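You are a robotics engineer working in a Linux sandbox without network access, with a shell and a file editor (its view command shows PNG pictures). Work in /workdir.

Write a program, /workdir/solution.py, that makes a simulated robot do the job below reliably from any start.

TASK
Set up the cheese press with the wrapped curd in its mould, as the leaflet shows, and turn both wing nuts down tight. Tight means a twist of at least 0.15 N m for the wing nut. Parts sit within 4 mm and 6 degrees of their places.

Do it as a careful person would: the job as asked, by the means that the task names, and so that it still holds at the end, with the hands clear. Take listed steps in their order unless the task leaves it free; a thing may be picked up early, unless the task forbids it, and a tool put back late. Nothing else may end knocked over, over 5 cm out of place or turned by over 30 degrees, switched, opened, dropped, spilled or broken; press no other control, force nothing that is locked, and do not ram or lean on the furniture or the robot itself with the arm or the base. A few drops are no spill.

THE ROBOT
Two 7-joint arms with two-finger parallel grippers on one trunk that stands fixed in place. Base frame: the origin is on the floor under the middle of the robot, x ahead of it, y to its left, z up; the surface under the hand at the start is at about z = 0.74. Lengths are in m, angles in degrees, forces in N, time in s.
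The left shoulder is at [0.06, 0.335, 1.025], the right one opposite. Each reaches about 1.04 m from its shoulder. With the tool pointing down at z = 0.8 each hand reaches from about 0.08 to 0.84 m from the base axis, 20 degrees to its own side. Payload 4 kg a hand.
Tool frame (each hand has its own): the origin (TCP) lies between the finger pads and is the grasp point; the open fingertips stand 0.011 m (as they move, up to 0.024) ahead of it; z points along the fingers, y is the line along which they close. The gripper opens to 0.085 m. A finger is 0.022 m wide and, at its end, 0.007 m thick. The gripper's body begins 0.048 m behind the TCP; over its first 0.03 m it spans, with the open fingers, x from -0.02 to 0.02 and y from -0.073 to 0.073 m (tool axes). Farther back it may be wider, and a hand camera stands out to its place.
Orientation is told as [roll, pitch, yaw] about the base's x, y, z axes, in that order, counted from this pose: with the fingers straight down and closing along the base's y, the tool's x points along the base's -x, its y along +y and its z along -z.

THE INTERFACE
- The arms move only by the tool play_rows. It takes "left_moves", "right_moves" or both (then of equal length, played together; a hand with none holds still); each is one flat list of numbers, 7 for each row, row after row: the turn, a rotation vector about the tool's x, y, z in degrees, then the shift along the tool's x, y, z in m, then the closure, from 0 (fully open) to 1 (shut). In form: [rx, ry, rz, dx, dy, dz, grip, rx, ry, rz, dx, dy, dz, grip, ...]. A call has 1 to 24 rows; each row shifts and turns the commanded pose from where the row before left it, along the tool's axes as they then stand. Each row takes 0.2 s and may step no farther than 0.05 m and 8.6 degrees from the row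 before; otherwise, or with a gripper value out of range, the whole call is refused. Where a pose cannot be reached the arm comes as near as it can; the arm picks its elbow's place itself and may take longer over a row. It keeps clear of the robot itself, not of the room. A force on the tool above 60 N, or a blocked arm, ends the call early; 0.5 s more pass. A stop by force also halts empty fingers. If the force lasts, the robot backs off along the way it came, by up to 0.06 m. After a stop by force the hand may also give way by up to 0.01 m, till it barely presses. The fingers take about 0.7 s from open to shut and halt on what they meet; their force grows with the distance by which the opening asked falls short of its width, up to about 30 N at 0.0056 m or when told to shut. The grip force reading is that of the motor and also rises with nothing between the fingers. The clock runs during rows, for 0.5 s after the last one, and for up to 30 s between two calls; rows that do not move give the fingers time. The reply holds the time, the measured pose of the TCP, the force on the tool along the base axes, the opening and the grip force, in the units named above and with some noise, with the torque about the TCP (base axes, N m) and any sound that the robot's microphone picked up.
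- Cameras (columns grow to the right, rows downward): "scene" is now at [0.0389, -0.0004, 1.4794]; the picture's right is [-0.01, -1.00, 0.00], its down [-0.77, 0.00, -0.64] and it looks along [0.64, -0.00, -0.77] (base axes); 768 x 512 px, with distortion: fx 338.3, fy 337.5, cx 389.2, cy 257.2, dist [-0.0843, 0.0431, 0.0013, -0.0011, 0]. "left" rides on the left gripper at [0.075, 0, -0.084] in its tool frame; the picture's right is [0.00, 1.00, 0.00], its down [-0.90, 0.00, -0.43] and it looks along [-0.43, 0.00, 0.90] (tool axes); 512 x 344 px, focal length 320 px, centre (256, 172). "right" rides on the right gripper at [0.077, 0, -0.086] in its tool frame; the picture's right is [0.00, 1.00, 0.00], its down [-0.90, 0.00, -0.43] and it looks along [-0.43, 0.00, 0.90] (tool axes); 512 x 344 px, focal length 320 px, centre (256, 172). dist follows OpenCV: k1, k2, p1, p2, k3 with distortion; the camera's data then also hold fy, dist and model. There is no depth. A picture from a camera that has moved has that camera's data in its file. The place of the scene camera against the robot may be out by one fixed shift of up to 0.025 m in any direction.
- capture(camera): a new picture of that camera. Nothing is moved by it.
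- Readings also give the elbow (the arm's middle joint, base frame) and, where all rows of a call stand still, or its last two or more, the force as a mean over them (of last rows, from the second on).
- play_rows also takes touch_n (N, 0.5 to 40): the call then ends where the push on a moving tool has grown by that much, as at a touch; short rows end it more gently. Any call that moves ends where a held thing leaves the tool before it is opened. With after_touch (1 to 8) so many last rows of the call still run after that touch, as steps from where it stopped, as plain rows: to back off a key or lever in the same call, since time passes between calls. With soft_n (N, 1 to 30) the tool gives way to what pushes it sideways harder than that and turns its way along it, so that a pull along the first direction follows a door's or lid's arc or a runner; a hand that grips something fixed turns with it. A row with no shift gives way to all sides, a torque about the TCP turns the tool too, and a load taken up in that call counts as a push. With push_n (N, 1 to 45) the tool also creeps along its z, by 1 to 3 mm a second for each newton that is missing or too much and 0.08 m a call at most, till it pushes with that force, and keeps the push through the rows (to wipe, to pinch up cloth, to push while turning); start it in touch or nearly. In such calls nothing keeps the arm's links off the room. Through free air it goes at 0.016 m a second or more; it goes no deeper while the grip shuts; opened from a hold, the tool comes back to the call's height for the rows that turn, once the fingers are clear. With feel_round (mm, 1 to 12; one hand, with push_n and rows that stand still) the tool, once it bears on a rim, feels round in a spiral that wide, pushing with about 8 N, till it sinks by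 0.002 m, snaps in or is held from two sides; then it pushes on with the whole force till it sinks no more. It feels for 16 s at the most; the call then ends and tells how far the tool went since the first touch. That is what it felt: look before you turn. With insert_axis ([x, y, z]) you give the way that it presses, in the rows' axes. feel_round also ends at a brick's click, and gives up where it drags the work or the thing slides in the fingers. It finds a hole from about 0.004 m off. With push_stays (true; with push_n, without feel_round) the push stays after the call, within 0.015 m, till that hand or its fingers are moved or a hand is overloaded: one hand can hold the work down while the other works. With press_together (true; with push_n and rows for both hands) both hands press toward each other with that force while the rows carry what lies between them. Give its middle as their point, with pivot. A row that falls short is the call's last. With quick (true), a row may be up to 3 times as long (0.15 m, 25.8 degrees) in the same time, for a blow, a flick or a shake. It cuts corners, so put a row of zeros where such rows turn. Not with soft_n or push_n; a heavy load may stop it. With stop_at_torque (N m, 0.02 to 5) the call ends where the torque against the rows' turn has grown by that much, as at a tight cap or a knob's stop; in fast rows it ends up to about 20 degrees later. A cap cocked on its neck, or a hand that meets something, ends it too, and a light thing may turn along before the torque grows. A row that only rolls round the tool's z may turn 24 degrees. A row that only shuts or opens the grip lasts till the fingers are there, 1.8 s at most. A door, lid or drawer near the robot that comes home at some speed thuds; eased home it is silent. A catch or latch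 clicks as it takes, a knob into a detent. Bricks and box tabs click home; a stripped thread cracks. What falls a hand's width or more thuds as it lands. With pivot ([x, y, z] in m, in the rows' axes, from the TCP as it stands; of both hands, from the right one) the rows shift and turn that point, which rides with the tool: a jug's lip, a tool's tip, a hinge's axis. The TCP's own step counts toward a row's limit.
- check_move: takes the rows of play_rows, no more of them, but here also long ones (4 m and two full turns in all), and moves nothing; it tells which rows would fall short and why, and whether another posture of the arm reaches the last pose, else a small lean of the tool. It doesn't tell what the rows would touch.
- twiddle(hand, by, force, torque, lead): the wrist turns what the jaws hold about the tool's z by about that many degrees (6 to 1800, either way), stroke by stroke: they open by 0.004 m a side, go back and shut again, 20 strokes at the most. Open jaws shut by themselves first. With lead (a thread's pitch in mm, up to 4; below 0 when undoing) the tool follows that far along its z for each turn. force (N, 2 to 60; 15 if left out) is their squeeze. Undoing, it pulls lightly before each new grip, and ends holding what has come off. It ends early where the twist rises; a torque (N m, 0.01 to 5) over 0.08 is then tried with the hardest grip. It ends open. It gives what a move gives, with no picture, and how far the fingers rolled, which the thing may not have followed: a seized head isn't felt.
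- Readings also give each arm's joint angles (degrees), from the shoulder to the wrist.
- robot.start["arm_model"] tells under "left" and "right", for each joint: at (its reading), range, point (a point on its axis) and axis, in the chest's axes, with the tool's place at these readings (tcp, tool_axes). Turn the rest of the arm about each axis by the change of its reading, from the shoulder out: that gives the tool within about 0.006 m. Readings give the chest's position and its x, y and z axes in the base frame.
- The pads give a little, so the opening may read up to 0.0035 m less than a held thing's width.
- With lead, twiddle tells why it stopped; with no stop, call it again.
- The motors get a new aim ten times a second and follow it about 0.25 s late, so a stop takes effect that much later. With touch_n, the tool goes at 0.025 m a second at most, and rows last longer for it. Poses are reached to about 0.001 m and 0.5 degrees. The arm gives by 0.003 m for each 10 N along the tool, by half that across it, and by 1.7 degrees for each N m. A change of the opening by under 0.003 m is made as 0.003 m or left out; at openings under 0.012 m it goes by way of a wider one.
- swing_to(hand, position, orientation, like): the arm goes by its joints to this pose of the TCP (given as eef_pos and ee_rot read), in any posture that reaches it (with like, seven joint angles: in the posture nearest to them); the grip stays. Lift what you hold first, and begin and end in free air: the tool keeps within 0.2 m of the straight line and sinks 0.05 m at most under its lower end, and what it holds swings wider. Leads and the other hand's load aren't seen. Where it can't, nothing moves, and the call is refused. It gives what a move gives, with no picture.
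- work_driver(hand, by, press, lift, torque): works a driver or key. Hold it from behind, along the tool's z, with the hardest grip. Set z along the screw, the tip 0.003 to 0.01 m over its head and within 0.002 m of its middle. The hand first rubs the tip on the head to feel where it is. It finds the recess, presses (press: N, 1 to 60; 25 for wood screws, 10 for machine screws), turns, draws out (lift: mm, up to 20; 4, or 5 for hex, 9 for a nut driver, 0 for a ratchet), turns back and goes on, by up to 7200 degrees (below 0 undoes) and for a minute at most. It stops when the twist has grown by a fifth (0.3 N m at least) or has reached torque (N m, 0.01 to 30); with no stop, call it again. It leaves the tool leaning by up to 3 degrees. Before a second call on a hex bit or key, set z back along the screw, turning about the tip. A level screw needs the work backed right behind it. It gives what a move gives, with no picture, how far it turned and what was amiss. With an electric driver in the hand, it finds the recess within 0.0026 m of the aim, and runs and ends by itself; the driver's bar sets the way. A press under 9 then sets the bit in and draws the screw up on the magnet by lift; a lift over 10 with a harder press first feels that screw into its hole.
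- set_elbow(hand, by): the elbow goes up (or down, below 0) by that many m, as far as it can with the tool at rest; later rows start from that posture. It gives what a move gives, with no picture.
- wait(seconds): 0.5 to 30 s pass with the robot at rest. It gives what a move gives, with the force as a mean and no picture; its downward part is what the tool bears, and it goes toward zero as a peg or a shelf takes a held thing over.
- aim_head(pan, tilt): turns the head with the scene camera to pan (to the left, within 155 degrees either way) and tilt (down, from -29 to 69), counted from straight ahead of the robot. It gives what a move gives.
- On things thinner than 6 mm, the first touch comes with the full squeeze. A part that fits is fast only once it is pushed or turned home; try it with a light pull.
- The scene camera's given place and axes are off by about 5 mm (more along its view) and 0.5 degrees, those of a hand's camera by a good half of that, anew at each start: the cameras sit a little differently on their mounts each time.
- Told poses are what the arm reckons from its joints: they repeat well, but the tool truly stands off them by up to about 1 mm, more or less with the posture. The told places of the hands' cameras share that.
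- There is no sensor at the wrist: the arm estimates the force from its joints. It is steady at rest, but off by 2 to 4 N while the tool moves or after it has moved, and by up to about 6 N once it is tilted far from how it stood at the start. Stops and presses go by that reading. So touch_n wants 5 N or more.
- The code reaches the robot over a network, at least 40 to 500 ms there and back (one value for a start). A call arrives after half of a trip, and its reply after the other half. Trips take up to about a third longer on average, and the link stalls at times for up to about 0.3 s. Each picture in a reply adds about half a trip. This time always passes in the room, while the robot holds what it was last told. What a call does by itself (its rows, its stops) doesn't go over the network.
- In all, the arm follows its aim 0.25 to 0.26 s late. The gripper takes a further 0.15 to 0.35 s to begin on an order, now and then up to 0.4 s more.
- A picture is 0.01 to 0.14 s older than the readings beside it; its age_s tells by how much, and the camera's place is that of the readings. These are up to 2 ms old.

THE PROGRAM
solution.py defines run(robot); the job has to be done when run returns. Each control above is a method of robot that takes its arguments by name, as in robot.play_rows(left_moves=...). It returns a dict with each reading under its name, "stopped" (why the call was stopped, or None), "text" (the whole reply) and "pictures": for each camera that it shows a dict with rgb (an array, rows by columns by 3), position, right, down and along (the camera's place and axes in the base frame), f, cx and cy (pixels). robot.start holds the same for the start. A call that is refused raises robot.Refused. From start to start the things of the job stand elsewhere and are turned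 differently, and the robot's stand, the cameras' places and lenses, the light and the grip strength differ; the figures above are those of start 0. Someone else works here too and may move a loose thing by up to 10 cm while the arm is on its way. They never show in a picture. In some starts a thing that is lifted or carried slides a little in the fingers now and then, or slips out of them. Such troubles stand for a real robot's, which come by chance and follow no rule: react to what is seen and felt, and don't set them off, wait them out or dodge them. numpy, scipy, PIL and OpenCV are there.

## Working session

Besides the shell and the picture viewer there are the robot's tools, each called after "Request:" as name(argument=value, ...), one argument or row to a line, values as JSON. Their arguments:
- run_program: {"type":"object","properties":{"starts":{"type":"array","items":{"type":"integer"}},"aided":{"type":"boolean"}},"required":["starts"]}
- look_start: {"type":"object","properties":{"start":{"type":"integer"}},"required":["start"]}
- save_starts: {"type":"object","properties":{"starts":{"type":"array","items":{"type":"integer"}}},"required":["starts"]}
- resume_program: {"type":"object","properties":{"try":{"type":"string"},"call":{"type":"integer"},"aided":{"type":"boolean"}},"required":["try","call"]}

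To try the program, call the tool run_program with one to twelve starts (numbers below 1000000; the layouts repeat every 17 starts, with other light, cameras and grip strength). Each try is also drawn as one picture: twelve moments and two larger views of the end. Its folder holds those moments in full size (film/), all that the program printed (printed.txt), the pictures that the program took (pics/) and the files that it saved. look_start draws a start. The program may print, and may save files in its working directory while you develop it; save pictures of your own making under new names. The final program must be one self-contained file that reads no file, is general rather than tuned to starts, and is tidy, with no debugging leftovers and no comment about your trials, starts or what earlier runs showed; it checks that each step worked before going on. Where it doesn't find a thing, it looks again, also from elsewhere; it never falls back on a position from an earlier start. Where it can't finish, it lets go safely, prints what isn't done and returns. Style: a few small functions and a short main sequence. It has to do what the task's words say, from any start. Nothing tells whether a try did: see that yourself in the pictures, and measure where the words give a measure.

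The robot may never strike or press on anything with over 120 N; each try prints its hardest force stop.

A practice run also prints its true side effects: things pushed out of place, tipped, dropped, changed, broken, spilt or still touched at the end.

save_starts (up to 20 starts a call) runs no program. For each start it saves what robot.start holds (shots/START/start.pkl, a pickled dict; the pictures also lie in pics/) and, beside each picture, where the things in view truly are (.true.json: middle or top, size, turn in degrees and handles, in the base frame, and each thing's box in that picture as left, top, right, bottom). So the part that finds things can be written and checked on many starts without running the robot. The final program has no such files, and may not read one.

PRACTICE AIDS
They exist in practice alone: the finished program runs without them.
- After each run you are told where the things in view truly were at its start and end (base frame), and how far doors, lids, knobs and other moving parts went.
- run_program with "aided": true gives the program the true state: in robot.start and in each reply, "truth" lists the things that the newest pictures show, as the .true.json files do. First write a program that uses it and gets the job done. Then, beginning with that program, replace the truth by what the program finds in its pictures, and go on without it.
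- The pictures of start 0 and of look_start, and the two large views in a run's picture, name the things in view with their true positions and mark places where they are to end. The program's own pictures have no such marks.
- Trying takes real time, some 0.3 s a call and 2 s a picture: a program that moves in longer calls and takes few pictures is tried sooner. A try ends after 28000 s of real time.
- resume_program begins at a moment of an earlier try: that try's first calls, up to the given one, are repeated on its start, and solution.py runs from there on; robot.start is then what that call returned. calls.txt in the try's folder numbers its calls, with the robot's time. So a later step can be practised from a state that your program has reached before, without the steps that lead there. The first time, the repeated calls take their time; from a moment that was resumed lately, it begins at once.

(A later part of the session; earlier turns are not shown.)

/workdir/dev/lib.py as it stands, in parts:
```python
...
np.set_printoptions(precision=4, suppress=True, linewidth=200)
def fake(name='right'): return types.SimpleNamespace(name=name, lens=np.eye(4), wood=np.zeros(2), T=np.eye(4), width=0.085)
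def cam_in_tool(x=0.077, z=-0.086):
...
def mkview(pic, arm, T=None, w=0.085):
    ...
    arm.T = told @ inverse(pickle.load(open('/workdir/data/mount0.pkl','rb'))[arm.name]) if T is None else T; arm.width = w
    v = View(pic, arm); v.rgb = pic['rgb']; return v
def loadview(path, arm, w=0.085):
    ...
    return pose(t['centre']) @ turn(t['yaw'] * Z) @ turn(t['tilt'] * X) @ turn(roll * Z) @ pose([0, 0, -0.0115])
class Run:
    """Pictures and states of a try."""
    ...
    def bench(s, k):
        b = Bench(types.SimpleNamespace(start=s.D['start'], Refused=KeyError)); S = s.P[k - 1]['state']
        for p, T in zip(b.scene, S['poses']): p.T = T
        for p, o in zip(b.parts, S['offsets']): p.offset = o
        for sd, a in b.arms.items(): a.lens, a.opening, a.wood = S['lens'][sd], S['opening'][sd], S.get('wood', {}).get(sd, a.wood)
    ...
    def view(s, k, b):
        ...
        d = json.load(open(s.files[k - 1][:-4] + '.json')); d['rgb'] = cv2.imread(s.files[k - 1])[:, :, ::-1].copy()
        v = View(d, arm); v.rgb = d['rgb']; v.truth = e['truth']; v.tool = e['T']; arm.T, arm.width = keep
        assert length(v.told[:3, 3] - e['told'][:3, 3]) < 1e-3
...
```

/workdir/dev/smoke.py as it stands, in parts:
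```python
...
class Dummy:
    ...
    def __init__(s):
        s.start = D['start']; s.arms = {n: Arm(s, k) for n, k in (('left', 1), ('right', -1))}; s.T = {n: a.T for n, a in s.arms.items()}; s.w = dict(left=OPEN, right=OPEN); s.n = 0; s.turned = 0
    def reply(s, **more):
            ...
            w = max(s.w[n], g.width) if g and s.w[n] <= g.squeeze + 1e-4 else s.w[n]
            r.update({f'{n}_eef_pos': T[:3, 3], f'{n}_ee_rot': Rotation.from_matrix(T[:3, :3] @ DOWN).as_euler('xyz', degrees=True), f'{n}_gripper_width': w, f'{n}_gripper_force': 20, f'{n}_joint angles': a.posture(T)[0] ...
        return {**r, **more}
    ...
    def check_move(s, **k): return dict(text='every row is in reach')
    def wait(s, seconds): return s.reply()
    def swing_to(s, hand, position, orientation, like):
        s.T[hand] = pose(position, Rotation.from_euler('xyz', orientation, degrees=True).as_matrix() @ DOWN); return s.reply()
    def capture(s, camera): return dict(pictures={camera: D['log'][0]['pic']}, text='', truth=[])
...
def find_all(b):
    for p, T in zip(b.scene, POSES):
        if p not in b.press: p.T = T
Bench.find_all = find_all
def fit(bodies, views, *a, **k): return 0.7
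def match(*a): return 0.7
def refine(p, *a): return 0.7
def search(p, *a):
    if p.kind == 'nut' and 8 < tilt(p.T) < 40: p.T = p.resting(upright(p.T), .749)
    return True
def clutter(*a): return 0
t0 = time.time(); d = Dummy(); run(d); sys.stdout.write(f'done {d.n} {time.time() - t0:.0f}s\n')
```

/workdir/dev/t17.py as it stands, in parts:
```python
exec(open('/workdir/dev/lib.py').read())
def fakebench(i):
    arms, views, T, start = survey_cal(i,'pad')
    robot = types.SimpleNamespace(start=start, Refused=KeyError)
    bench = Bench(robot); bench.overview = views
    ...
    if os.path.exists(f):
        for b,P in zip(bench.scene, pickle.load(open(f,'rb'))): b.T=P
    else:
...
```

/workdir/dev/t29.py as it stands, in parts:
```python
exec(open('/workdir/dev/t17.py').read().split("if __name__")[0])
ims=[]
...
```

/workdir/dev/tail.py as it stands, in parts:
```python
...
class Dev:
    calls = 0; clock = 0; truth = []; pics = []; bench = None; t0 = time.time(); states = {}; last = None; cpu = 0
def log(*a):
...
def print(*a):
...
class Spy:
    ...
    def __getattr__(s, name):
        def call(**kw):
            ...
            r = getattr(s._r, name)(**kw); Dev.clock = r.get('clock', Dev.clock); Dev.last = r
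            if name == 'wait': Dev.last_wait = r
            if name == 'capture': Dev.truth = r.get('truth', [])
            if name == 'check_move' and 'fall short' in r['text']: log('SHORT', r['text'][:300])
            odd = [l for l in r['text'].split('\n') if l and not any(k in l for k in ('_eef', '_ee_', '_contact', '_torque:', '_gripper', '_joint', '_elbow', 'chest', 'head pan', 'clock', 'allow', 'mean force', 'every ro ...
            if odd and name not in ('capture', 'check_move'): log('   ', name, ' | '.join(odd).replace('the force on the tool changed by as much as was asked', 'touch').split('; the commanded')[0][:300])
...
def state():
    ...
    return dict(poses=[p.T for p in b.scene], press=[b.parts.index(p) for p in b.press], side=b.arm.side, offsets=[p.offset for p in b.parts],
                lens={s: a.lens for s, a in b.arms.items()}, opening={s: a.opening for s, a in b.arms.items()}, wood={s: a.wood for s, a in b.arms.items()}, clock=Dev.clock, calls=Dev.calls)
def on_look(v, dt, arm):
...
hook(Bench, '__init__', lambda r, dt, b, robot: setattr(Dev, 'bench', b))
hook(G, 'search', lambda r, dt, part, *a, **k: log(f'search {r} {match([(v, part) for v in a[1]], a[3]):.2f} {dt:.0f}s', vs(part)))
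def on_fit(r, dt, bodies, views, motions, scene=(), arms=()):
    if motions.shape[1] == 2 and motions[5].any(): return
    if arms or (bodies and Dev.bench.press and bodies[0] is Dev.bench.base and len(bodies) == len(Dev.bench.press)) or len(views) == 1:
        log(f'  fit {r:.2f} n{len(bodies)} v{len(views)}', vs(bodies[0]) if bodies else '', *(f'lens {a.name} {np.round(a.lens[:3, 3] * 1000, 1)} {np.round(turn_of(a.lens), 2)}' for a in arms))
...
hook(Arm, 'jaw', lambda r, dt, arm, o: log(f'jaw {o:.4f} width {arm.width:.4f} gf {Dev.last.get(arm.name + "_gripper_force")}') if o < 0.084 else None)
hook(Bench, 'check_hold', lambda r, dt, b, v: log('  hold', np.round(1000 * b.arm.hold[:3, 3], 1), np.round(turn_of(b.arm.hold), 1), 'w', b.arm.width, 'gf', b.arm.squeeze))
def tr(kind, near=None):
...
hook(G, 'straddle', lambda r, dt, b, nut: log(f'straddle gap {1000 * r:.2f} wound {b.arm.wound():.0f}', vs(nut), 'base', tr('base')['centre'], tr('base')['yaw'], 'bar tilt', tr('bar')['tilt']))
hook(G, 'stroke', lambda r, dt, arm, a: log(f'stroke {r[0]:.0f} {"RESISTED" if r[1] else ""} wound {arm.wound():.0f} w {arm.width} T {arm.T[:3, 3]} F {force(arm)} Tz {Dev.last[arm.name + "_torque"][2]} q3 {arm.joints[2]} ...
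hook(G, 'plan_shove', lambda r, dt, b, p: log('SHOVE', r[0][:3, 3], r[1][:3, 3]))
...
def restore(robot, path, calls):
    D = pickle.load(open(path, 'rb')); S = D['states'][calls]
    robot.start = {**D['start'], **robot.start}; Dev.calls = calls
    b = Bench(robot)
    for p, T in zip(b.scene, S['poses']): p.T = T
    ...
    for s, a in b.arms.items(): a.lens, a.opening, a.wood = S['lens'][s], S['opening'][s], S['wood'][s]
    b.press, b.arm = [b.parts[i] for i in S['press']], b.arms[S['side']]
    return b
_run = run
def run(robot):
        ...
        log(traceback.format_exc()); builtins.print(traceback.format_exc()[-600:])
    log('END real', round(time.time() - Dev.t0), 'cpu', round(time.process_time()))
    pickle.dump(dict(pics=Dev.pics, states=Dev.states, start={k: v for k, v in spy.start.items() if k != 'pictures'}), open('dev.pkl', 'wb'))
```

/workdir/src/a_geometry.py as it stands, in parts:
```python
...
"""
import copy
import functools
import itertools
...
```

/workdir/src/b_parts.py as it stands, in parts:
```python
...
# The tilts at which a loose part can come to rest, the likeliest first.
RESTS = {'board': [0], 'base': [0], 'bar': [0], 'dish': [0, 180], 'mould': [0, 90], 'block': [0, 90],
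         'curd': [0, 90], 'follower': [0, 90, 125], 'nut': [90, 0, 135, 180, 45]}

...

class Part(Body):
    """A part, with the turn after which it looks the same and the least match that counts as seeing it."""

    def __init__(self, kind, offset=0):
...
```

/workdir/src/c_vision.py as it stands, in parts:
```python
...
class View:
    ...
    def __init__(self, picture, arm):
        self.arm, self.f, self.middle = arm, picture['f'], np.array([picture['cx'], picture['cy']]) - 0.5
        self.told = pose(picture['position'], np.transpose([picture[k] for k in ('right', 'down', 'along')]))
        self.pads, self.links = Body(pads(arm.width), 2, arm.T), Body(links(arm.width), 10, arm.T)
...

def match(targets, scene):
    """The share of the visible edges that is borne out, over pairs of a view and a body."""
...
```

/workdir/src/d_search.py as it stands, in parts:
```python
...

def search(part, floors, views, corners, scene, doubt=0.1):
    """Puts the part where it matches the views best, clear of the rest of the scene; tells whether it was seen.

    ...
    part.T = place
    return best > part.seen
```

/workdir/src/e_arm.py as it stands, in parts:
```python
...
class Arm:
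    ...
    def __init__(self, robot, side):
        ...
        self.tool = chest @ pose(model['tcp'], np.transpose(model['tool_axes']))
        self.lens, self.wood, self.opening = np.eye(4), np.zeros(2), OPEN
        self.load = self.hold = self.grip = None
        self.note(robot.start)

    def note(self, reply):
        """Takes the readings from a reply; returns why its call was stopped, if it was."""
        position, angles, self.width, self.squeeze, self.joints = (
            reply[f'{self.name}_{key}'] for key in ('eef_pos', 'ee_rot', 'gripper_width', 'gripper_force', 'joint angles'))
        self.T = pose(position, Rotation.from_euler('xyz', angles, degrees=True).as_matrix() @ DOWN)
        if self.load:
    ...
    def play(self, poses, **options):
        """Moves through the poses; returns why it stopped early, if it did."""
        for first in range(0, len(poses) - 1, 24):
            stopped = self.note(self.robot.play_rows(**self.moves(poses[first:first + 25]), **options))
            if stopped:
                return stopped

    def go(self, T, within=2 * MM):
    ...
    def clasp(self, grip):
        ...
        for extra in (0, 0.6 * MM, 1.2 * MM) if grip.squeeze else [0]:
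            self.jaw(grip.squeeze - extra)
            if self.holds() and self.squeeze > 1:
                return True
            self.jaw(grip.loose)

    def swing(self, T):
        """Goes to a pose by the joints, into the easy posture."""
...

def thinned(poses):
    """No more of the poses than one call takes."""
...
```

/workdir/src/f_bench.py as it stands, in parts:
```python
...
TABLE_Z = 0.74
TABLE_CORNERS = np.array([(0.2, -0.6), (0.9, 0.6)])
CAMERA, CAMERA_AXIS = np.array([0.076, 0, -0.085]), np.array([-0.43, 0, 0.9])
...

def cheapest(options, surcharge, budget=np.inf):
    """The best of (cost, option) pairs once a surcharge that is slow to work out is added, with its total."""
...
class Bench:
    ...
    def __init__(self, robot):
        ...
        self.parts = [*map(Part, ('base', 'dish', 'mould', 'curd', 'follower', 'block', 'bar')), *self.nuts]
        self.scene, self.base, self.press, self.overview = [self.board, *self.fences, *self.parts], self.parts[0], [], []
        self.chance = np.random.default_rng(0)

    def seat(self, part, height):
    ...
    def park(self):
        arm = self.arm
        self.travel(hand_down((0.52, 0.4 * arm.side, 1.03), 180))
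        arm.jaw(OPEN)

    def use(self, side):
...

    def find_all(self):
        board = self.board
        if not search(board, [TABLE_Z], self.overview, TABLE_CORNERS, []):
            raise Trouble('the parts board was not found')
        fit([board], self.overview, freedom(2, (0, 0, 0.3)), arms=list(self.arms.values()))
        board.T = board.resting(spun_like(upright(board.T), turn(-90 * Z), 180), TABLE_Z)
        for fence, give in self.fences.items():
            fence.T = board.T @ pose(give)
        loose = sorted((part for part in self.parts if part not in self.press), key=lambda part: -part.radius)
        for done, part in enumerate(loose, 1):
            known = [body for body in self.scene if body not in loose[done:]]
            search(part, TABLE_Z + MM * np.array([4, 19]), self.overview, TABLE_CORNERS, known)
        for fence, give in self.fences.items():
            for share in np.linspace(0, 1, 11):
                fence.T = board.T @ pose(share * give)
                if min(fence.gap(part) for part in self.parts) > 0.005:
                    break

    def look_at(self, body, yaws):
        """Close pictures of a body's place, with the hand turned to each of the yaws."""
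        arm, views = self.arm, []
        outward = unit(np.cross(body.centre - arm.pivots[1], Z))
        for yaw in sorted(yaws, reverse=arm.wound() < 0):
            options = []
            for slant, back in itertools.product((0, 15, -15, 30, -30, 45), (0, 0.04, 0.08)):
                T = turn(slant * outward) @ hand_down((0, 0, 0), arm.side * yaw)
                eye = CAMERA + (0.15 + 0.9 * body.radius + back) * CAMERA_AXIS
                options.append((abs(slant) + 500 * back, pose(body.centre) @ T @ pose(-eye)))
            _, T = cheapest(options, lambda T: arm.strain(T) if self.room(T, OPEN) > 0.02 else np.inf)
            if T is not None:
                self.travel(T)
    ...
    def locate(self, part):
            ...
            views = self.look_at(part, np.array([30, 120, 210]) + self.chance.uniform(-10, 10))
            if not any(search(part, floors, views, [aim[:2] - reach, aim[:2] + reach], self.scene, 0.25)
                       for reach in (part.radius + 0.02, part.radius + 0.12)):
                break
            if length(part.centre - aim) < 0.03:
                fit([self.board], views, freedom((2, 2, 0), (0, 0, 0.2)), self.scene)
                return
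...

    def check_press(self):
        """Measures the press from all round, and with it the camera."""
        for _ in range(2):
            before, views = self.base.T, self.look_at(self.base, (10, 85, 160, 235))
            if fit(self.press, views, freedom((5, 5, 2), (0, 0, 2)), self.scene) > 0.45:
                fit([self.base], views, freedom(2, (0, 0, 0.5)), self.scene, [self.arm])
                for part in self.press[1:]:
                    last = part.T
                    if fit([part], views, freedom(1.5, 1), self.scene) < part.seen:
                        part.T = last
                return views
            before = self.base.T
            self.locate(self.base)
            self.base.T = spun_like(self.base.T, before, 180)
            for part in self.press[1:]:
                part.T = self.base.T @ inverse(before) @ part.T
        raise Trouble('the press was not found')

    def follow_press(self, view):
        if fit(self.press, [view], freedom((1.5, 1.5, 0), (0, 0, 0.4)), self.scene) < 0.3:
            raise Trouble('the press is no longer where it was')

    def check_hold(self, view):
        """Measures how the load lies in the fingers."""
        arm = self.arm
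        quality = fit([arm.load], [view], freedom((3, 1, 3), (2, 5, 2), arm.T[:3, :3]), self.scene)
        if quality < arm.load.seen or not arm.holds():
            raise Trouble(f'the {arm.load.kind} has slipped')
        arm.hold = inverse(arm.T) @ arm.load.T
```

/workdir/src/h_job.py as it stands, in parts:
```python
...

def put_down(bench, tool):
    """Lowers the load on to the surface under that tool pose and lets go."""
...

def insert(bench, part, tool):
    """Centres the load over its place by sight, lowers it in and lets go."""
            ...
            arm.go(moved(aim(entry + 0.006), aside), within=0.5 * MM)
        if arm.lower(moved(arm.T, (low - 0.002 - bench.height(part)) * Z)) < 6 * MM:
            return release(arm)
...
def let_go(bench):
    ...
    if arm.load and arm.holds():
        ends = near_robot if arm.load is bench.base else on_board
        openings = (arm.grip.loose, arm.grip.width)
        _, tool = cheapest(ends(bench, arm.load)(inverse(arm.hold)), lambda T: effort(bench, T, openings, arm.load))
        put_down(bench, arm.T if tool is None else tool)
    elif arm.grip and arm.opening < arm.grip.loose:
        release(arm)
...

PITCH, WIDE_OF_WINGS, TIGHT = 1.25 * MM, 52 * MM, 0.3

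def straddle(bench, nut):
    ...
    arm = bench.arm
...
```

```bash
cd /workdir && cp -r src src_ctx6 && cat > /tmp/ed.py <<'EOF'
import sys; sys.path.insert(0,'/workdir/dev')
from sub import *
sub('b_parts.py',
("""RESTS = {'board': [0], 'base': [0], 'bar': [0], 'dish': [0, 180], 'mould': [0, 90], 'block': [0, 90],
         'curd': [0, 90], 'follower': [0, 90, 125], 'nut': [90, 0, 135, 180, 45]}""",
"""RESTS = {'board': [0], 'base': [0], 'bar': [0], 'dish': [0, 12, 180], 'mould': [0, 18, 90], 'block': [0, 18, 90],
         'curd': [0, 18, 90], 'follower': [0, 18, 90, 125], 'nut': [90, 0, 135, 180, 45]}"""))
sub('c_vision.py',
("""        self.told = pose(picture['position'], np.transpose([picture[k] for k in ('right', 'down', 'along')]))""",
"""        self.told = pose(apply(arm.T, arm.mount), np.transpose([picture[k] for k in ('right', 'down', 'along')]))"""),
("""def match(targets, scene):""",
'''def best_fit(part, view, trials, scene):
    """Fits a part from each trial's pose, with its motions and handicap; keeps the best and returns its match."""
    results = []
    for part.T, motions, handicap in trials:
        results.append((fit([part], [view], motions, scene) - handicap, part.T))
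    quality, part.T = max(results, key=lambda result: result[0])
    return quality


def match(targets, scene):'''))
sub('d_search.py',
("def search(part, floors, views, corners, scene, doubt=0.1):", "def search(part, floors, views, corners, scene, doubt):"),
("clear of the rest of the scene; tells whether it was seen.", "clear of the rest of the scene; returns the match."),
("    return best > part.seen\n", "    return best\n"))
sub('e_arm.py',
("""        self.lens, self.wood, self.opening = np.eye(4), np.zeros(2), OPEN
        self.load = self.hold = self.grip = None
        self.note(robot.start)
""","""        self.lens, self.wood, self.opening, self.wall = np.eye(4), np.zeros(2), OPEN, 0.54
        self.load = self.hold = self.grip = None
        self.note(robot.start)
        self.mount = apply(inverse(self.T), robot.start['pictures'][self.name]['position'])
"""),
("""        position, angles, self.width, self.squeeze, self.joints = (
            reply[f'{self.name}_{key}'] for key in ('eef_pos', 'ee_rot', 'gripper_width', 'gripper_force', 'joint angles'))
""","""        keys = 'eef_pos', 'ee_rot', 'gripper_width', 'gripper_force', 'joint angles', 'elbow'
        position, angles, self.width, self.squeeze, self.joints, self.elbow = (reply[f'{self.name}_{k}'] for k in keys)
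"""),
('''        """Moves through the poses; returns why it stopped early, if it did."""
        for first in range(0, len(poses) - 1, 24):
            stopped = self.note(self.robot.play_rows(**self.moves(poses[first:first + 25]), **options))
            if stopped:
                return stopped
''','''        """Moves through the poses, with the elbow kept off the wall on the left; returns why it stopped early."""
        while len(poses) > 1:
            if self.elbow[1] > self.wall - 0.12:
                self.note(self.robot.set_elbow(hand=self.name, by=0.2))
            count = int(np.clip((self.wall - 0.06 - self.elbow[1]) / 0.013, 3, 24))
            if stopped := self.note(self.robot.play_rows(**self.moves(poses[:count + 1]), **options)):
                return stopped
            poses = poses[count:]
'''),
("""            self.jaw(grip.squeeze - extra)
            if self.holds() and self.squeeze > 1:
                return True
            self.jaw(grip.loose)
""","""            self.jaw(min(grip.loose, grip.wide))
            self.jaw(grip.squeeze - extra)
            self.settle()
            if self.holds() and self.squeeze > 1:
                return True
        return False
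"""))
cut('e_arm.py', "    def swing(self, T):", "def thinned", '''    def home(self):
        return hand_down((0.52, min(0.4 * self.side, self.wall - 0.14), 1.03), 180)

    def awkward(self):
        return np.abs(self.posture(self.T)[0] - self.joints)[:6].max() > 60

    def unfold(self):
        """Lifts the hand and swings the arm by its joints into the easy posture."""
        self.play(self.route(self.T, raised(self.T, 1.03), 0.03))
        T = moved(self.home(), 0.03 * Z, -90 * self.side * Z)
        angles = Rotation.from_matrix(T[:3, :3] @ DOWN).as_euler('xyz', degrees=True)
        self.note(self.robot.swing_to(hand=self.name, position=T[:3, 3].tolist(), orientation=angles.tolist(),
                                      like=self.posture(T)[0].tolist()))

    def settle(self):
        self.note(self.robot.wait(seconds=0.5))

    def look(self):
        self.settle()
        return View(self.robot.capture(camera=self.name)['pictures'][self.name], self)


''')
cut('f_bench.py', "TABLE_CORNERS =", "def cheapest", '''TABLE_CORNERS = np.array([(0.2, -0.6), (0.98, 0.6)])
CAMERA_AXIS = np.array([-0.43, 0, 0.9])

# Where the hand must not go, from the board, and how far that may lie back: the leaflet behind the board,
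# other things beyond its right end and the wall beyond its left.
FENCES = [(Prism([(-350, 145, 0), (-350, 225, 280), (-350, 500, 280), (-350, 500, 0)], (700, 0, 0)), 0.16 * Y),
          (box(400, 800, -200, 500, 0, 110), 0.12 * X), (box(-800, -560, -500, 500, 0, 600), -0.02 * X)]


''')
sub('f_bench.py',
("""        self.scene, self.base, self.press, self.overview = [self.board, *self.fences, *self.parts], self.parts[0], [], []
""","""        table = Body([box(0, 1500, -1000, 1000, -50, 0)], 60, pose(TABLE_Z * Z))
        self.scene = [self.board, table, *self.fences, *self.parts]
        self.base, self.press, self.tight, self.overview = self.parts[0], [], [], []
"""),
("""        self.travel(hand_down((0.52, 0.4 * arm.side, 1.03), 180))
        arm.jaw(OPEN)
""","""        try:
            self.travel(arm.home())
        except Trouble:
            arm.unfold()
            self.travel(arm.home())
        arm.jaw(OPEN)
"""),
("eye = CAMERA + (", "eye = arm.mount + ("),
("""            if not any(search(part, floors, views, [aim[:2] - reach, aim[:2] + reach], self.scene, 0.25)
                       for reach in (part.radius + 0.02, part.radius + 0.12)):
                break
            if length(part.centre - aim) < 0.03:
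""","""            if not any(self.seek(part, floors, views, [aim[:2] - reach, aim[:2] + reach], self.scene, 0.25)
                       for reach in (part.radius + 0.02, part.radius + 0.12)):
                break
            self.set_fences()
            if length(part.centre - aim) < 0.03:
"""))
cut('f_bench.py', "    def find_all(self):", "    def look_at", '''    def find_all(self):
        board = self.board
        if search(board, [TABLE_Z], self.overview, TABLE_CORNERS, [], 0.1) <= board.seen:
            raise Trouble('the parts board was not found')
        fit([board], self.overview, freedom(2, (0, 0, 0.3)), arms=list(self.arms.values()))
        board.T = board.resting(spun_like(upright(board.T), turn(-90 * Z), 180), TABLE_Z)
        self.arms[1].wall = board.T[1, 3] + 0.6
        self.set_fences()
        loose = sorted((part for part in self.parts if part not in self.press), key=lambda part: -part.radius)
        for done, part in enumerate(loose, 1):
            known = [body for body in self.scene if body not in loose[done:]]
            self.seek(part, TABLE_Z + MM * np.array([4, 19]), self.overview, TABLE_CORNERS, known, 0.15)
        self.set_fences()

    def seek(self, part, floors, views, corners, scene, doubt):
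        """Searches for a part, also behind the fences if it is not plainly seen; tells whether it was seen."""
        quality = search(part, floors, views, corners, scene, doubt)
        if quality < part.seen + doubt:
            quality = search(part, floors, views, corners, [body for body in scene if body not in self.fences], doubt)
        return quality > part.seen

    def set_fences(self):
        """Sets each fence as near the board as the parts allow."""
        for fence, give in self.fences.items():
            for share in np.linspace(0, 1, 17):
                fence.T = self.board.T @ pose(share * give)
                if min(fence.gap(part) for part in self.parts) > 0.005:
                    break

''')
cut('f_bench.py', "    def check_press(self):", None, '''    def check_press(self):
        """Measures the press from all round, and with it the camera; returns the views."""
        base, arm = self.base, self.arm
        for _ in range(2):
            lens, views = arm.lens, self.look_at(base, (10, 85, 160, 235))
            if (fit(self.press, views, freedom((5, 5, 2), (0, 0, 2)), self.scene) > 0.3
                    and fit([base], views, freedom(2, (0, 0, 0.5)), self.scene, [arm]) > 0.45):
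                for part in self.press[1:]:
                    last = part.T
                    if fit([part], views, freedom(1.5, 1), self.scene) < 0.5:
                        part.T = last
                return views
            arm.lens, last = lens, base.T
            self.locate(base)
            base.T = base.resting(spun_like(upright(base.T), last, 180), TABLE_Z)
            for part in self.press[1:]:
                part.T = base.T @ inverse(last) @ part.T
        raise Trouble('the press was not found')

    def follow_press(self, view, motions=freedom((1.5, 1.5, 0), (0, 0, 0.4))):
        if fit(self.press, [view], motions, self.scene) < 0.3:
            raise Trouble('the press is no longer where it was')

    def check_hold(self, view):
        """Measures how the load lies in the fingers, where it may have slid."""
        arm, load = self.arm, self.arm.load
        motions = freedom((3, 1, 3), (2, 5, 2), arm.T[:3, :3])
        trials = [(load.T, scale * motions, 0.015 * scale) for scale in (0.4, 1, 2.5)]
        if best_fit(load, view, trials, self.scene) < load.seen or not arm.holds():
            raise Trouble(f'the {load.kind} has slipped')
        arm.hold = inverse(arm.T) @ load.T


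''')
cut('h_job.py', "def put_down", "def insert", '''def put_down(bench, ends):
    """Carries the load to the easiest of the ends, if any is in reach, lowers it till it rests and lets go."""
    arm, load = bench.arm, bench.arm.load
    _, tool = cheapest(ends(inverse(arm.hold)), lambda T: effort(bench, T, (arm.grip.loose, arm.grip.width), load))
    if tool is None:
        tool = load.resting(load.T, TABLE_Z) @ inverse(arm.hold)
    else:
        bench.travel(moved(tool, 0.02 * Z))
    arm.lower(moved(tool, -0.008 * Z), touch=9 if load is bench.base else 6)
    release(arm)


''')
sub('h_job.py',
("bench.height(part)) * Z)) < 6 * MM:", "bench.height(part)) * Z)) < (6 + 2 * attempt) * MM:"),
("""        ends = near_robot if arm.load is bench.base else on_board
        openings = (arm.grip.loose, arm.grip.width)
        _, tool = cheapest(ends(bench, arm.load)(inverse(arm.hold)), lambda T: effort(bench, T, openings, arm.load))
        put_down(bench, arm.T if tool is None else tool)
""","""        put_down(bench, (near_robot if arm.load is bench.base else on_board)(bench, arm.load))
"""))
cut('h_job.py', "PITCH, WIDE_OF_WINGS", None, '''PITCH, WIDE_OF_WINGS = 1.25 * MM, 52 * MM


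def straddle(bench, nut):
    """Measures a nut on its rod and takes it by the corners of its hub; returns how far it is from the bar."""
    arm = bench.arm
    arm.jaw(WIDE_OF_WINGS)
    above = hand_down(bench.seat(nut, 0.21)[:3, 3], 0)
    bench.travel(above @ turn(-arm.wound(above) * Z))
    view = arm.look()
    nut.T = bench.seat(nut, bench.height(nut))
    bench.follow_press(view)
    trials = [(nut.T @ turn(yaw * Z), freedom((0, 0, 2), (0, 0, 8)), 0) for yaw in range(0, 180, 20)]
    if best_fit(nut, view, trials, bench.scene) < nut.seen:
        raise Trouble('a nut is not on its rod')
    tool = spun_like(hand_down(bench.seat(nut, 170.5 * MM)[:3, 3], heading(nut.T[:, 0])), arm.T, 180)
    arm.go(raised(tool, arm.T[2, 3]), within=0.5 * MM)
    if arm.lower(tool) > 3 * MM:
        raise Trouble('the fingers met something on the way to a nut')
    if not arm.clasp(HUB):
        raise Trouble('the fingers missed a nut')
    return bench.height(nut) - HEIGHTS['nut'][0] * MM


def stroke(arm, nut, angle):
    """Turns the nut between the fingers clockwise by up to that angle; returns how far the hand turned."""
    if arm.wound() > 80:
        arm.jaw(WIDE_OF_WINGS)
        arm.twist(-180, PITCH)
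        arm.jaw(0)
    before = arm.T
    arm.twist(min(angle, 105 - arm.wound()), PITCH, stop_at_torque=0.45)
    if not arm.holds():
        raise Trouble('the fingers lost a nut')
    turned = turn_of(inverse(before) @ arm.T)[2]
    nut.T = moved(nut.T, -PITCH * turned / 360 * Z, -turned * Z)
    return turned


def resists(arm, corners):
    """A nut that resists turns in the fingers from the corners of its hub on to the flats, which are narrower."""
    return arm.width < corners - 0.7 * MM


def run_down(bench, attempt, nut):
    """Spins a nut down till it is just short of the bar."""
    bench.use(-1 if bench.base.T[1, 3] > 0 else 1)
    arm = bench.arm
    for _ in range(4):
        angle = 360 * (straddle(bench, nut) - 0.8 * MM) / PITCH
        corners = arm.width
        if angle < 270:
            return
        while angle > 30 and not resists(arm, corners):
            angle -= max(stroke(arm, nut, min(angle, 92)), 10)
    raise Trouble('a nut does not run down its rod')


def tighten(bench, attempt, nut):
    """Turns a nut in small steps till it has resisted for 50 degrees or begins to take the whole press along."""
    bench.use(-1 if bench.base.T[1, 3] > 0 else 1)
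    arm, base = bench.arm, bench.base
    straddle(bench, nut)
    corners, bearing, firm_steps = arm.width, heading(base.T[:, 0]), 0
    about_rod = np.r_[np.radians(np.cross(Z, base.centre - nut.centre)), Z]
    for _ in range(90):
        firm = resists(arm, corners)
        stroke(arm, nut, 10 if firm else 16)
        firm_steps += firm
        bench.follow_press(arm.look(), np.c_[3 * about_rod, freedom((1, 1, 0), 0)])
        if firm_steps == 6 or wrap(bearing - heading(base.T[:, 0])) > 2.5:
            arm.jaw(WIDE_OF_WINGS)
            bench.check_press()
            return bench.tight.append(nut)
    raise Trouble('a nut does not get tight')


# ---------------------------------------------------------------- the job

def seated(bench, part):
    low, high, _ = MM * np.array(HEIGHTS[part.kind])
    x, y, z = apply(inverse(bench.base.T), part.T[:3, 3])
    top = high if part.kind == 'nut' else low
    return np.hypot(x - part.offset, y) < 4 * MM and low - 3 * MM < z < top + 3 * MM and tilt(part.T) < 6


def side_of(bench, part, attempt):
    return 1 if part.T[1, 3] + bench.chance.normal(0, 0.04 * attempt) > 0 else -1


def place_base(bench, attempt):
    """Sets the base down before the board, and once more if it swung aside in the fingers."""
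    base = bench.base
    bench.press = []
    bench.use(side_of(bench, base, attempt))
    bench.locate(base)
    ends = near_robot(bench, base)
    way = plan(bench, base, GRIPS['base'], ends)
    if not way:
        raise Trouble('the base cannot be reached')
    pick(bench, base, *way[:2])
    put_down(bench, ends)
    base.T = base.resting(upright(base.T), TABLE_Z)
    bench.press, meant = [base], base.points()
    bench.check_press()
    if attempt < 3 and length(base.points() - meant).max() > 0.05:
        raise Trouble('the base came down askew')


def put_on(bench, attempt, part):
    """Brings a part to its place; one that cannot be taken for that is first stood up on a free spot."""
    bench.use(side_of(bench, part, attempt))
    for _ in range(6):
        bench.locate(part)
        if seated(bench, part):
            break
        if way := plan(bench, part, GRIPS[part.kind][:1], on_press(bench, part)):
            pick(bench, part, *way[:2])
            insert(bench, part, way[2])
            if part.kind == 'curd':
                part.T = bench.seat(part, HEIGHTS['curd'][0] * MM)
            break
        ends = on_board(bench, part)
        if way := plan(bench, part, GRIPS[part.kind], ends):
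            pick(bench, part, *way[:2])
            put_down(bench, ends)
        else:
            shove(bench, part)
    if refine(part, bench.check_press(), bench.scene) < part.seen or not seated(bench, part):
        raise Trouble(f'the {part.kind} is not in its place')
    bench.press.append(part)


def persist(bench, step, *what):
    """Does a step; after a mishap it frees the hand, looks over the table afresh and tries again."""
    for attempt in range(8):
        try:
            if attempt or not bench.overview:
                let_go(bench)
                bench.survey()
            return step(bench, attempt, *what)
        except bench.mishaps as mishap:
            print(f'Mishap: {mishap}')
    raise Trouble('a step failed again and again')


def wake(bench):
    for bench.arm in bench.arms.values():
        if bench.arm.awkward():
            bench.arm.unfold()
        bench.park()


def report(bench):
    missing = [f'the {part.kind} is not in its place' for part in bench.parts[1:]
               if part not in bench.press or not seated(bench, part)]
    missing += ['a nut is not tight' for nut in bench.nuts if nut not in bench.tight]
    print('Not done: ' + '; '.join(missing) if missing else 'The press is set up and both nuts are tight.')


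def run(robot):
    bench = Bench(robot)
    with contextlib.suppress(*bench.mishaps):
        wake(bench)
        persist(bench, place_base)
        for part in bench.parts[1:]:
            persist(bench, put_on, part)
        for step, nut in itertools.product((run_down, tighten), bench.nuts):
            persist(bench, step, nut)
    with contextlib.suppress(*bench.mishaps):
        let_go(bench)
    report(bench)
''')
sub('a_geometry.py', ("import copy\n", "import contextlib\nimport copy\n"))
sub('f_bench.py', ("        self.chance = np.random.default_rng(0)\n", "        self.chance, self.mishaps = np.random.default_rng(0), (Trouble, robot.Refused)\n"))
sub('b_parts.py', ("""

class Part(Body):""", """HUB = GRIPS['nut'][0]


class Part(Body):"""))
EOF
python /tmp/ed.py && sed -n 55,75p src/b_parts.py
```

```text
# The first grip puts a part in its place; any of them will do to shift it or stand it up.
HALF_TURNS = (0, 180)
GRIPS = {
    'base': [Grip((78, 0, 130), (90, -90), width=8, wide=40, squeeze=0, loose=30, spins=HALF_TURNS)],
    'bar': [Grip((-17, 0, 10), [0], width=32, wide=52, squeeze=0, loose=45, spins=HALF_TURNS)],
    'dish': [Grip((52, 0, 14), (90, -90), width=4, wide=20, squeeze=0, loose=20)],
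    'mould': [Grip((0, 0, 49), [0], width=59, wide=80, squeeze=54, loose=70)],
    'block': [Grip((0, 0, 24), [0], width=39.5, wide=62, squeeze=34, loose=50)],
    'curd': [Grip((0, 0, 31), [0], width=46, wide=72, squeeze=45.5, loose=56)],
    'follower': [Grip((0, 0, 32), [0], width=16, wide=40, squeeze=0, loose=24)],
    'nut': [Grip((0, 0, 12), [0], width=18, wide=30, squeeze=0, loose=30, spins=HALF_TURNS),
            Grip((0, 0, 20.5), [90], width=38.5, wide=48, squeeze=30, loose=54, spins=HALF_TURNS, low=True),
            Grip((0, 0, 9.5), (0, 180), width=19, wide=34, squeeze=0, loose=34, roll=90, spins=HALF_TURNS)],
}
HUB = GRIPS['nut'][0]


class Part(Body):
    """A part, with the turn after which it looks the same and the least match that counts as seeing it."""
```

```bash
cd /workdir && cat > /tmp/ed.py <<'EOF'
import sys; sys.path.insert(0,'/workdir/dev')
from sub import *
sub('h_job.py',
("and takes it by the corners of its hub; returns", "and sets the open fingers beside its wings; returns"),
("""    if not arm.clasp(HUB):
        raise Trouble('the fingers missed a nut')
    return bench.height(nut) - HEIGHTS['nut'][0] * MM
""",'''    return bench.height(nut) - HEIGHTS['nut'][0] * MM


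def take_hub(arm):
    """Shuts the fingers on the corners of a nut's hub.

    Returns the width under which the nut has resisted so hard that the fingers have slipped on to the flats."""
    if not arm.clasp(GRIPS['nut'][0]):
        raise Trouble('the fingers missed a nut')
    return arm.width - 0.7 * MM
'''))
cut('h_job.py', "def resists", "# ---------------------------------------------------------------- the job", '''def run_down(bench, attempt, nut):
    """Spins a nut down till it is just short of the bar."""
    bench.use(-1 if bench.base.T[1, 3] > 0 else 1)
    arm = bench.arm
    for _ in range(4):
        angle = 360 * (straddle(bench, nut) - 0.8 * MM) / PITCH
        if angle < 270:
            return
        flats = take_hub(arm)
        while angle > 30 and arm.width > flats:
            angle -= max(stroke(arm, nut, min(angle, 92)), 10)
    raise Trouble('a nut does not run down its rod')


def tighten(bench, attempt, nut):
    """Turns a nut in small steps till it has resisted hard for six of them or takes the whole press along."""
    bench.use(-1 if bench.base.T[1, 3] > 0 else 1)
    arm, base = bench.arm, bench.base
    bearing = heading(base.T[:, 0])
    straddle(bench, nut)
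    flats, hard_steps = take_hub(arm), 0
    about_rod = np.r_[np.radians(np.cross(Z, base.centre - nut.centre)), Z]

    def tight(drag):
        return hard_steps == 6 or wrap(bearing - heading(base.T[:, 0])) > drag

    for _ in range(90):
        hard_steps += arm.width < flats
        stroke(arm, nut, 10 if hard_steps else 16)
        bench.follow_press(arm.look(), np.c_[3 * about_rod, freedom((1, 1, 0), 0)])
        if tight(drag=2.5):
            break
    arm.jaw(WIDE_OF_WINGS)
    bench.check_press()
    if not tight(drag=1.5):
        raise Trouble('a nut is not tight')
    bench.tight.append(nut)


''')
sub('h_job.py',
("            if attempt or not bench.overview:\n", "            if attempt:\n"),
("""def wake(bench):
    for bench.arm in bench.arms.values():
        if bench.arm.awkward():
            bench.arm.unfold()
        bench.park()


""", ""),
("def place_base(bench, attempt):", '''def look_round(bench, attempt):
    for bench.arm in bench.arms.values():
        if bench.arm.awkward():
            bench.arm.unfold()
        bench.park()
    bench.survey()


def place_base(bench, attempt):'''),
("        wake(bench)\n", "        persist(bench, look_round)\n"))
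sub('b_parts.py', ("HUB = GRIPS['nut'][0]\n", ""))
sub('/workdir/dev/tail.py',
("""hook(G, 'stroke', lambda r, dt, arm, a: log(f'stroke {r[0]:.0f} {"RESISTED" if r[1] else ""} wound {arm.wound():.0f} w {arm.width} T {arm.T[:3, 3]} F {force(arm)} Tz {Dev.last[arm.name + "_torque"][2]} q3 {arm.joints[2]}'))""",
"""hook(G, 'stroke', lambda r, dt, arm, nut, a: log(f'stroke {r:.0f}/{a:.0f} wound {arm.wound():.0f} w {arm.width} T {arm.T[:3, 3]} F {force(arm)} Tz {Dev.last[arm.name + "_torque"][2]} q3 {arm.joints[2]} true nut {tr("nut", nut.centre)["yaw"]} base {tr("base")["yaw"]}'))
hook(Arm, 'unfold', lambda r, dt, arm: log('UNFOLD', arm.name, arm.joints))
hook(G, 'put_down', lambda r, dt, b, e: log('put_down', b.arm.T[:3, 3], f'lean {lean(b.arm.T):.0f}'))
hook(G, 'report', lambda r, dt, b: log('FINAL', *(f"{p.kind} {np.round(1000 * apply(inverse(b.base.T), p.T[:3, 3]), 1)}" for p in b.press[1:])))"""),
("log(f'search {r} {match([(v, part) for v in a[1]], a[3]):.2f} {dt:.0f}s', vs(part))", "log(f'search {r:.2f} n{len(a[3])} {dt:.0f}s', vs(part))"),
("lens={s: a.lens for s, a in b.arms.items()},", "lens={s: a.lens for s, a in b.arms.items()}, mount={s: a.mount for s, a in b.arms.items()}, wall=b.arms[1].wall,"),
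("    robot.start = {**D['start'], **robot.start}; Dev.calls = calls\n", "    robot.start = {**D['start'], **robot.start, 'pictures': {n: dict(position=[0, 0, 0]) for n in ('left', 'right')}}; Dev.calls = calls\n"),
("    b.press, b.arm = [b.parts[i] for i in S['press']], b.arms[S['side']]\n", "    for s, a in b.arms.items(): a.mount = S['mount'][s]\n    b.press, b.arm, b.arms[1].wall = [b.parts[i] for i in S['press']], b.arms[S['side']], S['wall']\n"),
("            if name == 'wait': Dev.last_wait = r\n", """            if name == 'wait': Dev.last_wait = r
            if name == 'set_elbow': log('ELBOW', kw['hand'], Dev.elbow, '->', r['left_elbow'], 'wall', round(Dev.bench.arms[1].wall, 3), r['left_joint angles'], r['left_eef_pos'])
            if 'left_elbow' in r: Dev.elbow = r['left_elbow']; Dev.top = max(Dev.top, Dev.elbow[1])
"""),
("calls = 0; clock", "elbow = None; top = 0; calls = 0; clock"),
("log('END real',", "log('END elbow', Dev.top, 'real',"),
("    if motions.shape[1] == 2 and motions[5].any(): return\n", "    if motions.shape[1] == 2 and motions[5].any() or len(bodies) == 1 and bodies[0] is Dev.bench.arm.load: return\n"),
("log('  hold', np.round(1000", "log(f'  hold {match([(v, b.arm.load)], b.scene):.2f}', vs(b.arm.load), np.round(1000"),
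)
sub('/workdir/dev/lib.py',
("T=np.eye(4), width=0.085)", "T=np.eye(4), width=0.085, mount=None)"),
("    v = View(pic, arm); v.rgb = pic['rgb']; return v", "    arm.mount = apply(inverse(arm.T), pic['position']); v = View(pic, arm); v.rgb = pic['rgb']; return v"),
("        b = Bench(types.SimpleNamespace(start=s.D['start'], Refused=KeyError)); S = s.P[k - 1]['state']\n        for p, T in zip(b.scene, S['poses']): p.T = T\n",
 "        b = Bench(types.SimpleNamespace(start=with_pics(s.D['start']), Refused=KeyError)); S = s.P[k - 1]['state']\n        for p, T in zip(b.scene, S['poses']): p.T = T if p is not b.scene[1] else p.T\n        for sd, a in b.arms.items(): a.mount = S.get('mount', {}).get(sd, np.array([0.076, 0, -0.085]))\n        b.arms[1].wall = S.get('wall', 0.54)\n"),
("        v = View(d, arm); v.rgb = d['rgb']; v.truth", "        arm.mount = apply(inverse(arm.T), e['told'][:3, 3]); v = View(d, arm); v.rgb = d['rgb']; v.truth"),
("class Run:", "def with_pics(start): return {'pictures': {n: dict(position=np.add(start[n + '_eef_pos'], [-0.076, 0, 0.085])) for n in ('left', 'right')}, **start}\nclass Run:"))
sub('/workdir/dev/t17.py', ("start=start,", "start=with_pics(start),"), ("pickle.load(open(f,'rb'))): b.T=P", "pickle.load(open(f,'rb'))): b.T=P if b is not bench.scene[1] else b.T"))
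sub('/workdir/dev/smoke.py',
("s.start = D['start']; s.arms", "s.start = {'pictures': {n: dict(position=np.add(D['start'][n + '_eef_pos'], [-0.076, 0, 0.085])) for n in ('left', 'right')}, **D['start']}; s.arms"),
("f'{n}_contact_force': [0, 0, 0],", "f'{n}_elbow': a.chain(a.posture(T)[0])[0][3] * [1, a.side, 1], f'{n}_contact_force': [0, 0, 0],"),
("    def wait(s, seconds): return s.reply()\n", "    def wait(s, seconds): return s.reply()\n    def set_elbow(s, hand, by): return s.reply()\n"),
("        if p not in b.press: p.T = T\n", "        if p not in b.press and p is not b.scene[1]: p.T = T\n    b.set_fences(); b.arms[1].wall = b.board.T[1, 3] + 0.6\n"),
("    return True\ndef clutter", "    return 0.7\n_stroke = stroke\ndef stroke(arm, nut, a):\n    r = _stroke(arm, nut, a); arm.grip.width = 0.0166 if B[0].height(nut) < 0.1421 else 0.018\n    return r\n_take = take_hub\ndef take_hub(arm): GRIPS['nut'][0].width = 0.018; return _take(arm)\ndef clutter"),
("    if p.kind == 'nut' and 8", "    if p.kind == 'nut' and 0.001 < 8"))
EOF
python /tmp/ed.py && export OMP_NUM_THREADS=1 OPENBLAS_NUM_THREADS=1 && ./mk.sh && mkdir -p data/old && mv data/poses_*.pkl data/old/ && (python dev/t17.py 0 1 2 3 4 5 6 7 8 > /tmp/a.txt 2>&1 & python dev/t17.py 9 10 11 12 13 14 15 16 > /tmp/b.txt 2>&1; wait; cat /tmp/a.txt /tmp/b.txt)
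```

```text
Still running in the background as job /tmp/bash_jobs.1000/1b77ca650d83 (pid 6898).
```

```bash
cd /workdir && cat /tmp/a.txt /tmp/b.txt; export OMP_NUM_THREADS=1 OPENBLAS_NUM_THREADS=1; timeout 500 python dev/smoke.py 0; grep -E "PRINT|Trace|Error|FINAL|ELBOW" /tmp/smoke/log.txt | head
```

```text
0 bas 0.81 1/0 | dis 0.73 1/0 | mou 0.80 0/0 | cur 0.54 0/0 | fol 0.70 1/0 | blo 0.89 1/0 | bar 0.84 0/0 | nut 0.60 0/-7 | nut 0.60 0/-2 nuts apart 0.184 67
1 bas 0.77 0/0 | dis 0.70 1/0 | mou 0.84 1/0 | cur 0.56 1/0 | fol 0.56 1/0 | blo 0.87 1/0 | bar 0.82 0/0 | nut 0.59 1/1 | nut 0.62 1/-1 nuts apart 0.098 64
2 bas 0.74 1/0 | dis 0.75 1/0 | mou 0.80 0/0 | cur 0.45 0/0 | fol 0.65 1/-3 | blo 0.90 1/0 | bar 0.87 1/0 | nut 0.49 1/7 | nut 0.52 1/4 nuts apart 0.245 112
3 bas 0.79 1/0 | dis 0.75 1/0 | mou 0.85 0/0 | cur 0.52 1/0 | fol 0.63 1/-3 | blo 0.90 1/0 | bar 0.84 1/0 | nut 0.62 0/-6 | nut 0.59 1/0 nuts apart 0.200 66
4 bas 0.81 1/0 | dis 0.77 0/0 | mou 0.88 0/0 | cur 0.64 1/0 | fol 0.75 0/0 | blo 0.92 0/0 | bar 0.85 1/4 | nut 0.70 0/3 | nut 0.63 1/-0 nuts apart 0.351 63
5 bas 0.74 0/0 | dis 0.74 1/0 | mou 0.74 0/0 | cur 0.45 1/0 | fol 0.63 1/0 | blo 0.86 1/0 | bar 0.79 0/0 | nut 0.49 0/4 | nut 0.48 1/5 nuts apart 0.094 155
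6 bas 0.79 1/0 | dis 0.78 1/0 | mou 0.81 1/0 | cur 0.58 1/0 | fol 0.72 1/0 | blo 0.92 1/0 | bar 0.88 1/0 | nut 0.65 1/-2 | nut 0.67 0/-1 nuts apart 0.136 60
7 bas 0.76 1/-0 | dis 0.72 1/0 | mou 0.81 0/0 | cur 0.55 1/0 | fol 0.63 1/0 | blo 0.85 1/-0 | bar 0.85 1/0 | nut 0.64 1/-2 | nut 0.56 1/-5 nuts apart 0.175 66
8 bas 0.79 0/0 | dis 0.76 1/0 | mou 0.83 0/0 | cur 0.58 1/0 | fol 0.69 1/0 | blo 0.89 1/0 | bar 0.87 0/0 | nut 0.60 1/2 | nut 0.54 0/-0 nuts apart 0.324 67
9 bas 0.81 1/0 | dis 0.80 1/0 | mou 0.79 1/0 | cur 0.64 1/0 | fol 0.72 1/0 | blo 0.91 1/-0 | bar 0.89 1/0 | nut 0.70 2/0 | nut 0.58 0/1 nuts apart 0.218 66
10 bas 0.76 1/0 | dis 0.73 1/0 | mou 0.78 1/-0 | cur 0.44 1/0 | fol 0.63 1/0 | blo 0.90 1/0 | bar 0.84 1/0 | nut 0.55 2/1 | nut 0.55 1/6 nuts apart 0.209 87
11 bas 0.76 1/0 | dis 0.79 1/0 | mou 0.82 0/0 | cur 0.64 1/0 | fol 0.69 1/0 | blo 0.86 1/0 | bar 0.80 1/4 | nut 0.62 1/2 | nut 0.65 1/-0 nuts apart 0.110 82
12 bas 0.80 1/0 | dis 0.75 0/0 | mou 0.82 0/0 | cur 0.62 1/-1 | fol 0.70 1/-0 | blo 0.89 1/0 | bar 0.88 0/0 | nut 0.58 1/-4 | nut 0.62 1/-7 nuts apart 0.174 61
13 bas 0.78 1/0 | dis 0.79 1/0 | mou 0.88 0/0 | cur 0.61 0/-1 | fol 0.72 1/0 | blo 0.90 0/0 | bar 0.84 1/0 | nut 0.60 0/2 | nut 0.61 1/-2 nuts apart 0.121 72
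14 bas 0.64 1/0 | dis 0.66 2/0 | mou 0.78 1/0 | cur 0.57 1/0 | fol 0.50 2/-4 | blo 0.76 1/-0 | bar 0.69 3/5 | nut 0.64 1/0 | nut 0.55 1/2 nuts apart 0.299 69
15 bas 0.78 0/0 | dis 0.78 1/0 | mou 0.81 1/0 | cur 0.52 1/0 | fol 0.69 0/-0 | blo 0.89 1/0 | bar 0.80 0/0 | nut 0.62 0/7 | nut 0.50 2/-5 nuts apart 0.119 111
16 bas 0.71 1/0 | dis 0.73 0/0 | mou 0.81 2/0 | cur 0.51 2/0 | fol 0.74 1/0 | blo 0.87 1/0 | bar 0.81 1/4 | nut 0.59 2/-0 | nut 0.62 1/3 nuts apart 0.163 81
[812] Mishap: the nut is not in its place
[1160] Mishap: the nut is not in its place
[1469] Mishap: the nut is not in its place
[1821] Mishap: the nut is not in its place
[2173] Mishap: the nut is not in its place
[2527] Mishap: the nut is not in its place
[2880] Mishap: the nut is not in its place
[3231] Mishap: the nut is not in its place
[3233] Not done: the nut is not in its place; the nut is not in its place; a nut is not tight; a nut is not tight
done 2207 322s
[7 4s p0] ELBOW left [0.2111 0.4363 1.4029] -> [0.2111 0.4363 1.4029] wall 0.54 [-33.0299  26.5696 -40.      81.2864  17.08    78.2754   0.3705] [0.516  0.39   1.0315]
[10 6s p0] ELBOW left [0.2142 0.4413 1.4002] -> [0.2142 0.4413 1.4002] wall 0.54 [-33.804   27.3958 -40.      80.4028  17.5724  78.4894  -6.5228] [0.52 0.4  1.03]
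[15 9s p1] ELBOW left [0.2273 0.4225 1.3997] -> [0.2273 0.4225 1.3997] wall 0.54 [-26.9273  27.5524 -40.      84.1325  19.8672  68.0475 -15.2066] [0.5578 0.34   1.0123]
[20 12s p2] ELBOW left [0.2273 0.4225 1.3997] -> [0.2273 0.4225 1.3997] wall 0.54 [-26.9205  27.5471 -40.      84.0905  25.8367  50.8592 -18.2756] [0.651 0.34  1.039]
[40 23s p6] ELBOW right [0.2142 0.4413 1.4002] -> [0.2142 0.4413 1.4002] wall 0.54 [-33.804   27.3958 -40.      80.4028  17.5724  78.4894  -6.5228] [0.52 0.4  1.03]
[45 26s p7] ELBOW right [0.2142 0.4413 1.4002] -> [0.2142 0.4413 1.4002] wall 0.54 [-33.804   27.3958 -40.      80.4028  17.5724  78.4894  -6.5228] [0.52 0.4  1.03]
[50 29s p8] ELBOW right [0.2142 0.4413 1.4002] -> [0.2142 0.4413 1.4002] wall 0.54 [-33.804   27.3958 -40.      80.4028  17.5724  78.4894  -6.5228] [0.52 0.4  1.03]
[70 40s p12] ELBOW right [0.2142 0.4413 1.4002] -> [0.2142 0.4413 1.4002] wall 0.581 [-33.804   27.3958 -40.      80.4028  17.5724  78.4894  -6.5228] [0.52 0.4  1.03]
[72 42s p12] ELBOW right [0.2142 0.4413 1.4002] -> [0.2142 0.4413 1.4002] wall 0.581 [-33.804   27.3958 -40.      80.4028  17.5724  78.4894  -6.5228] [0.52 0.4  1.03]
[205 126s p36] ELBOW right [0.2142 0.4413 1.4002] -> [0.2142 0.4413 1.4002] wall 0.581 [-33.804   27.3958 -40.      80.4028  17.5724  78.4894  -6.5228] [0.52 0.4  1.03]
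```

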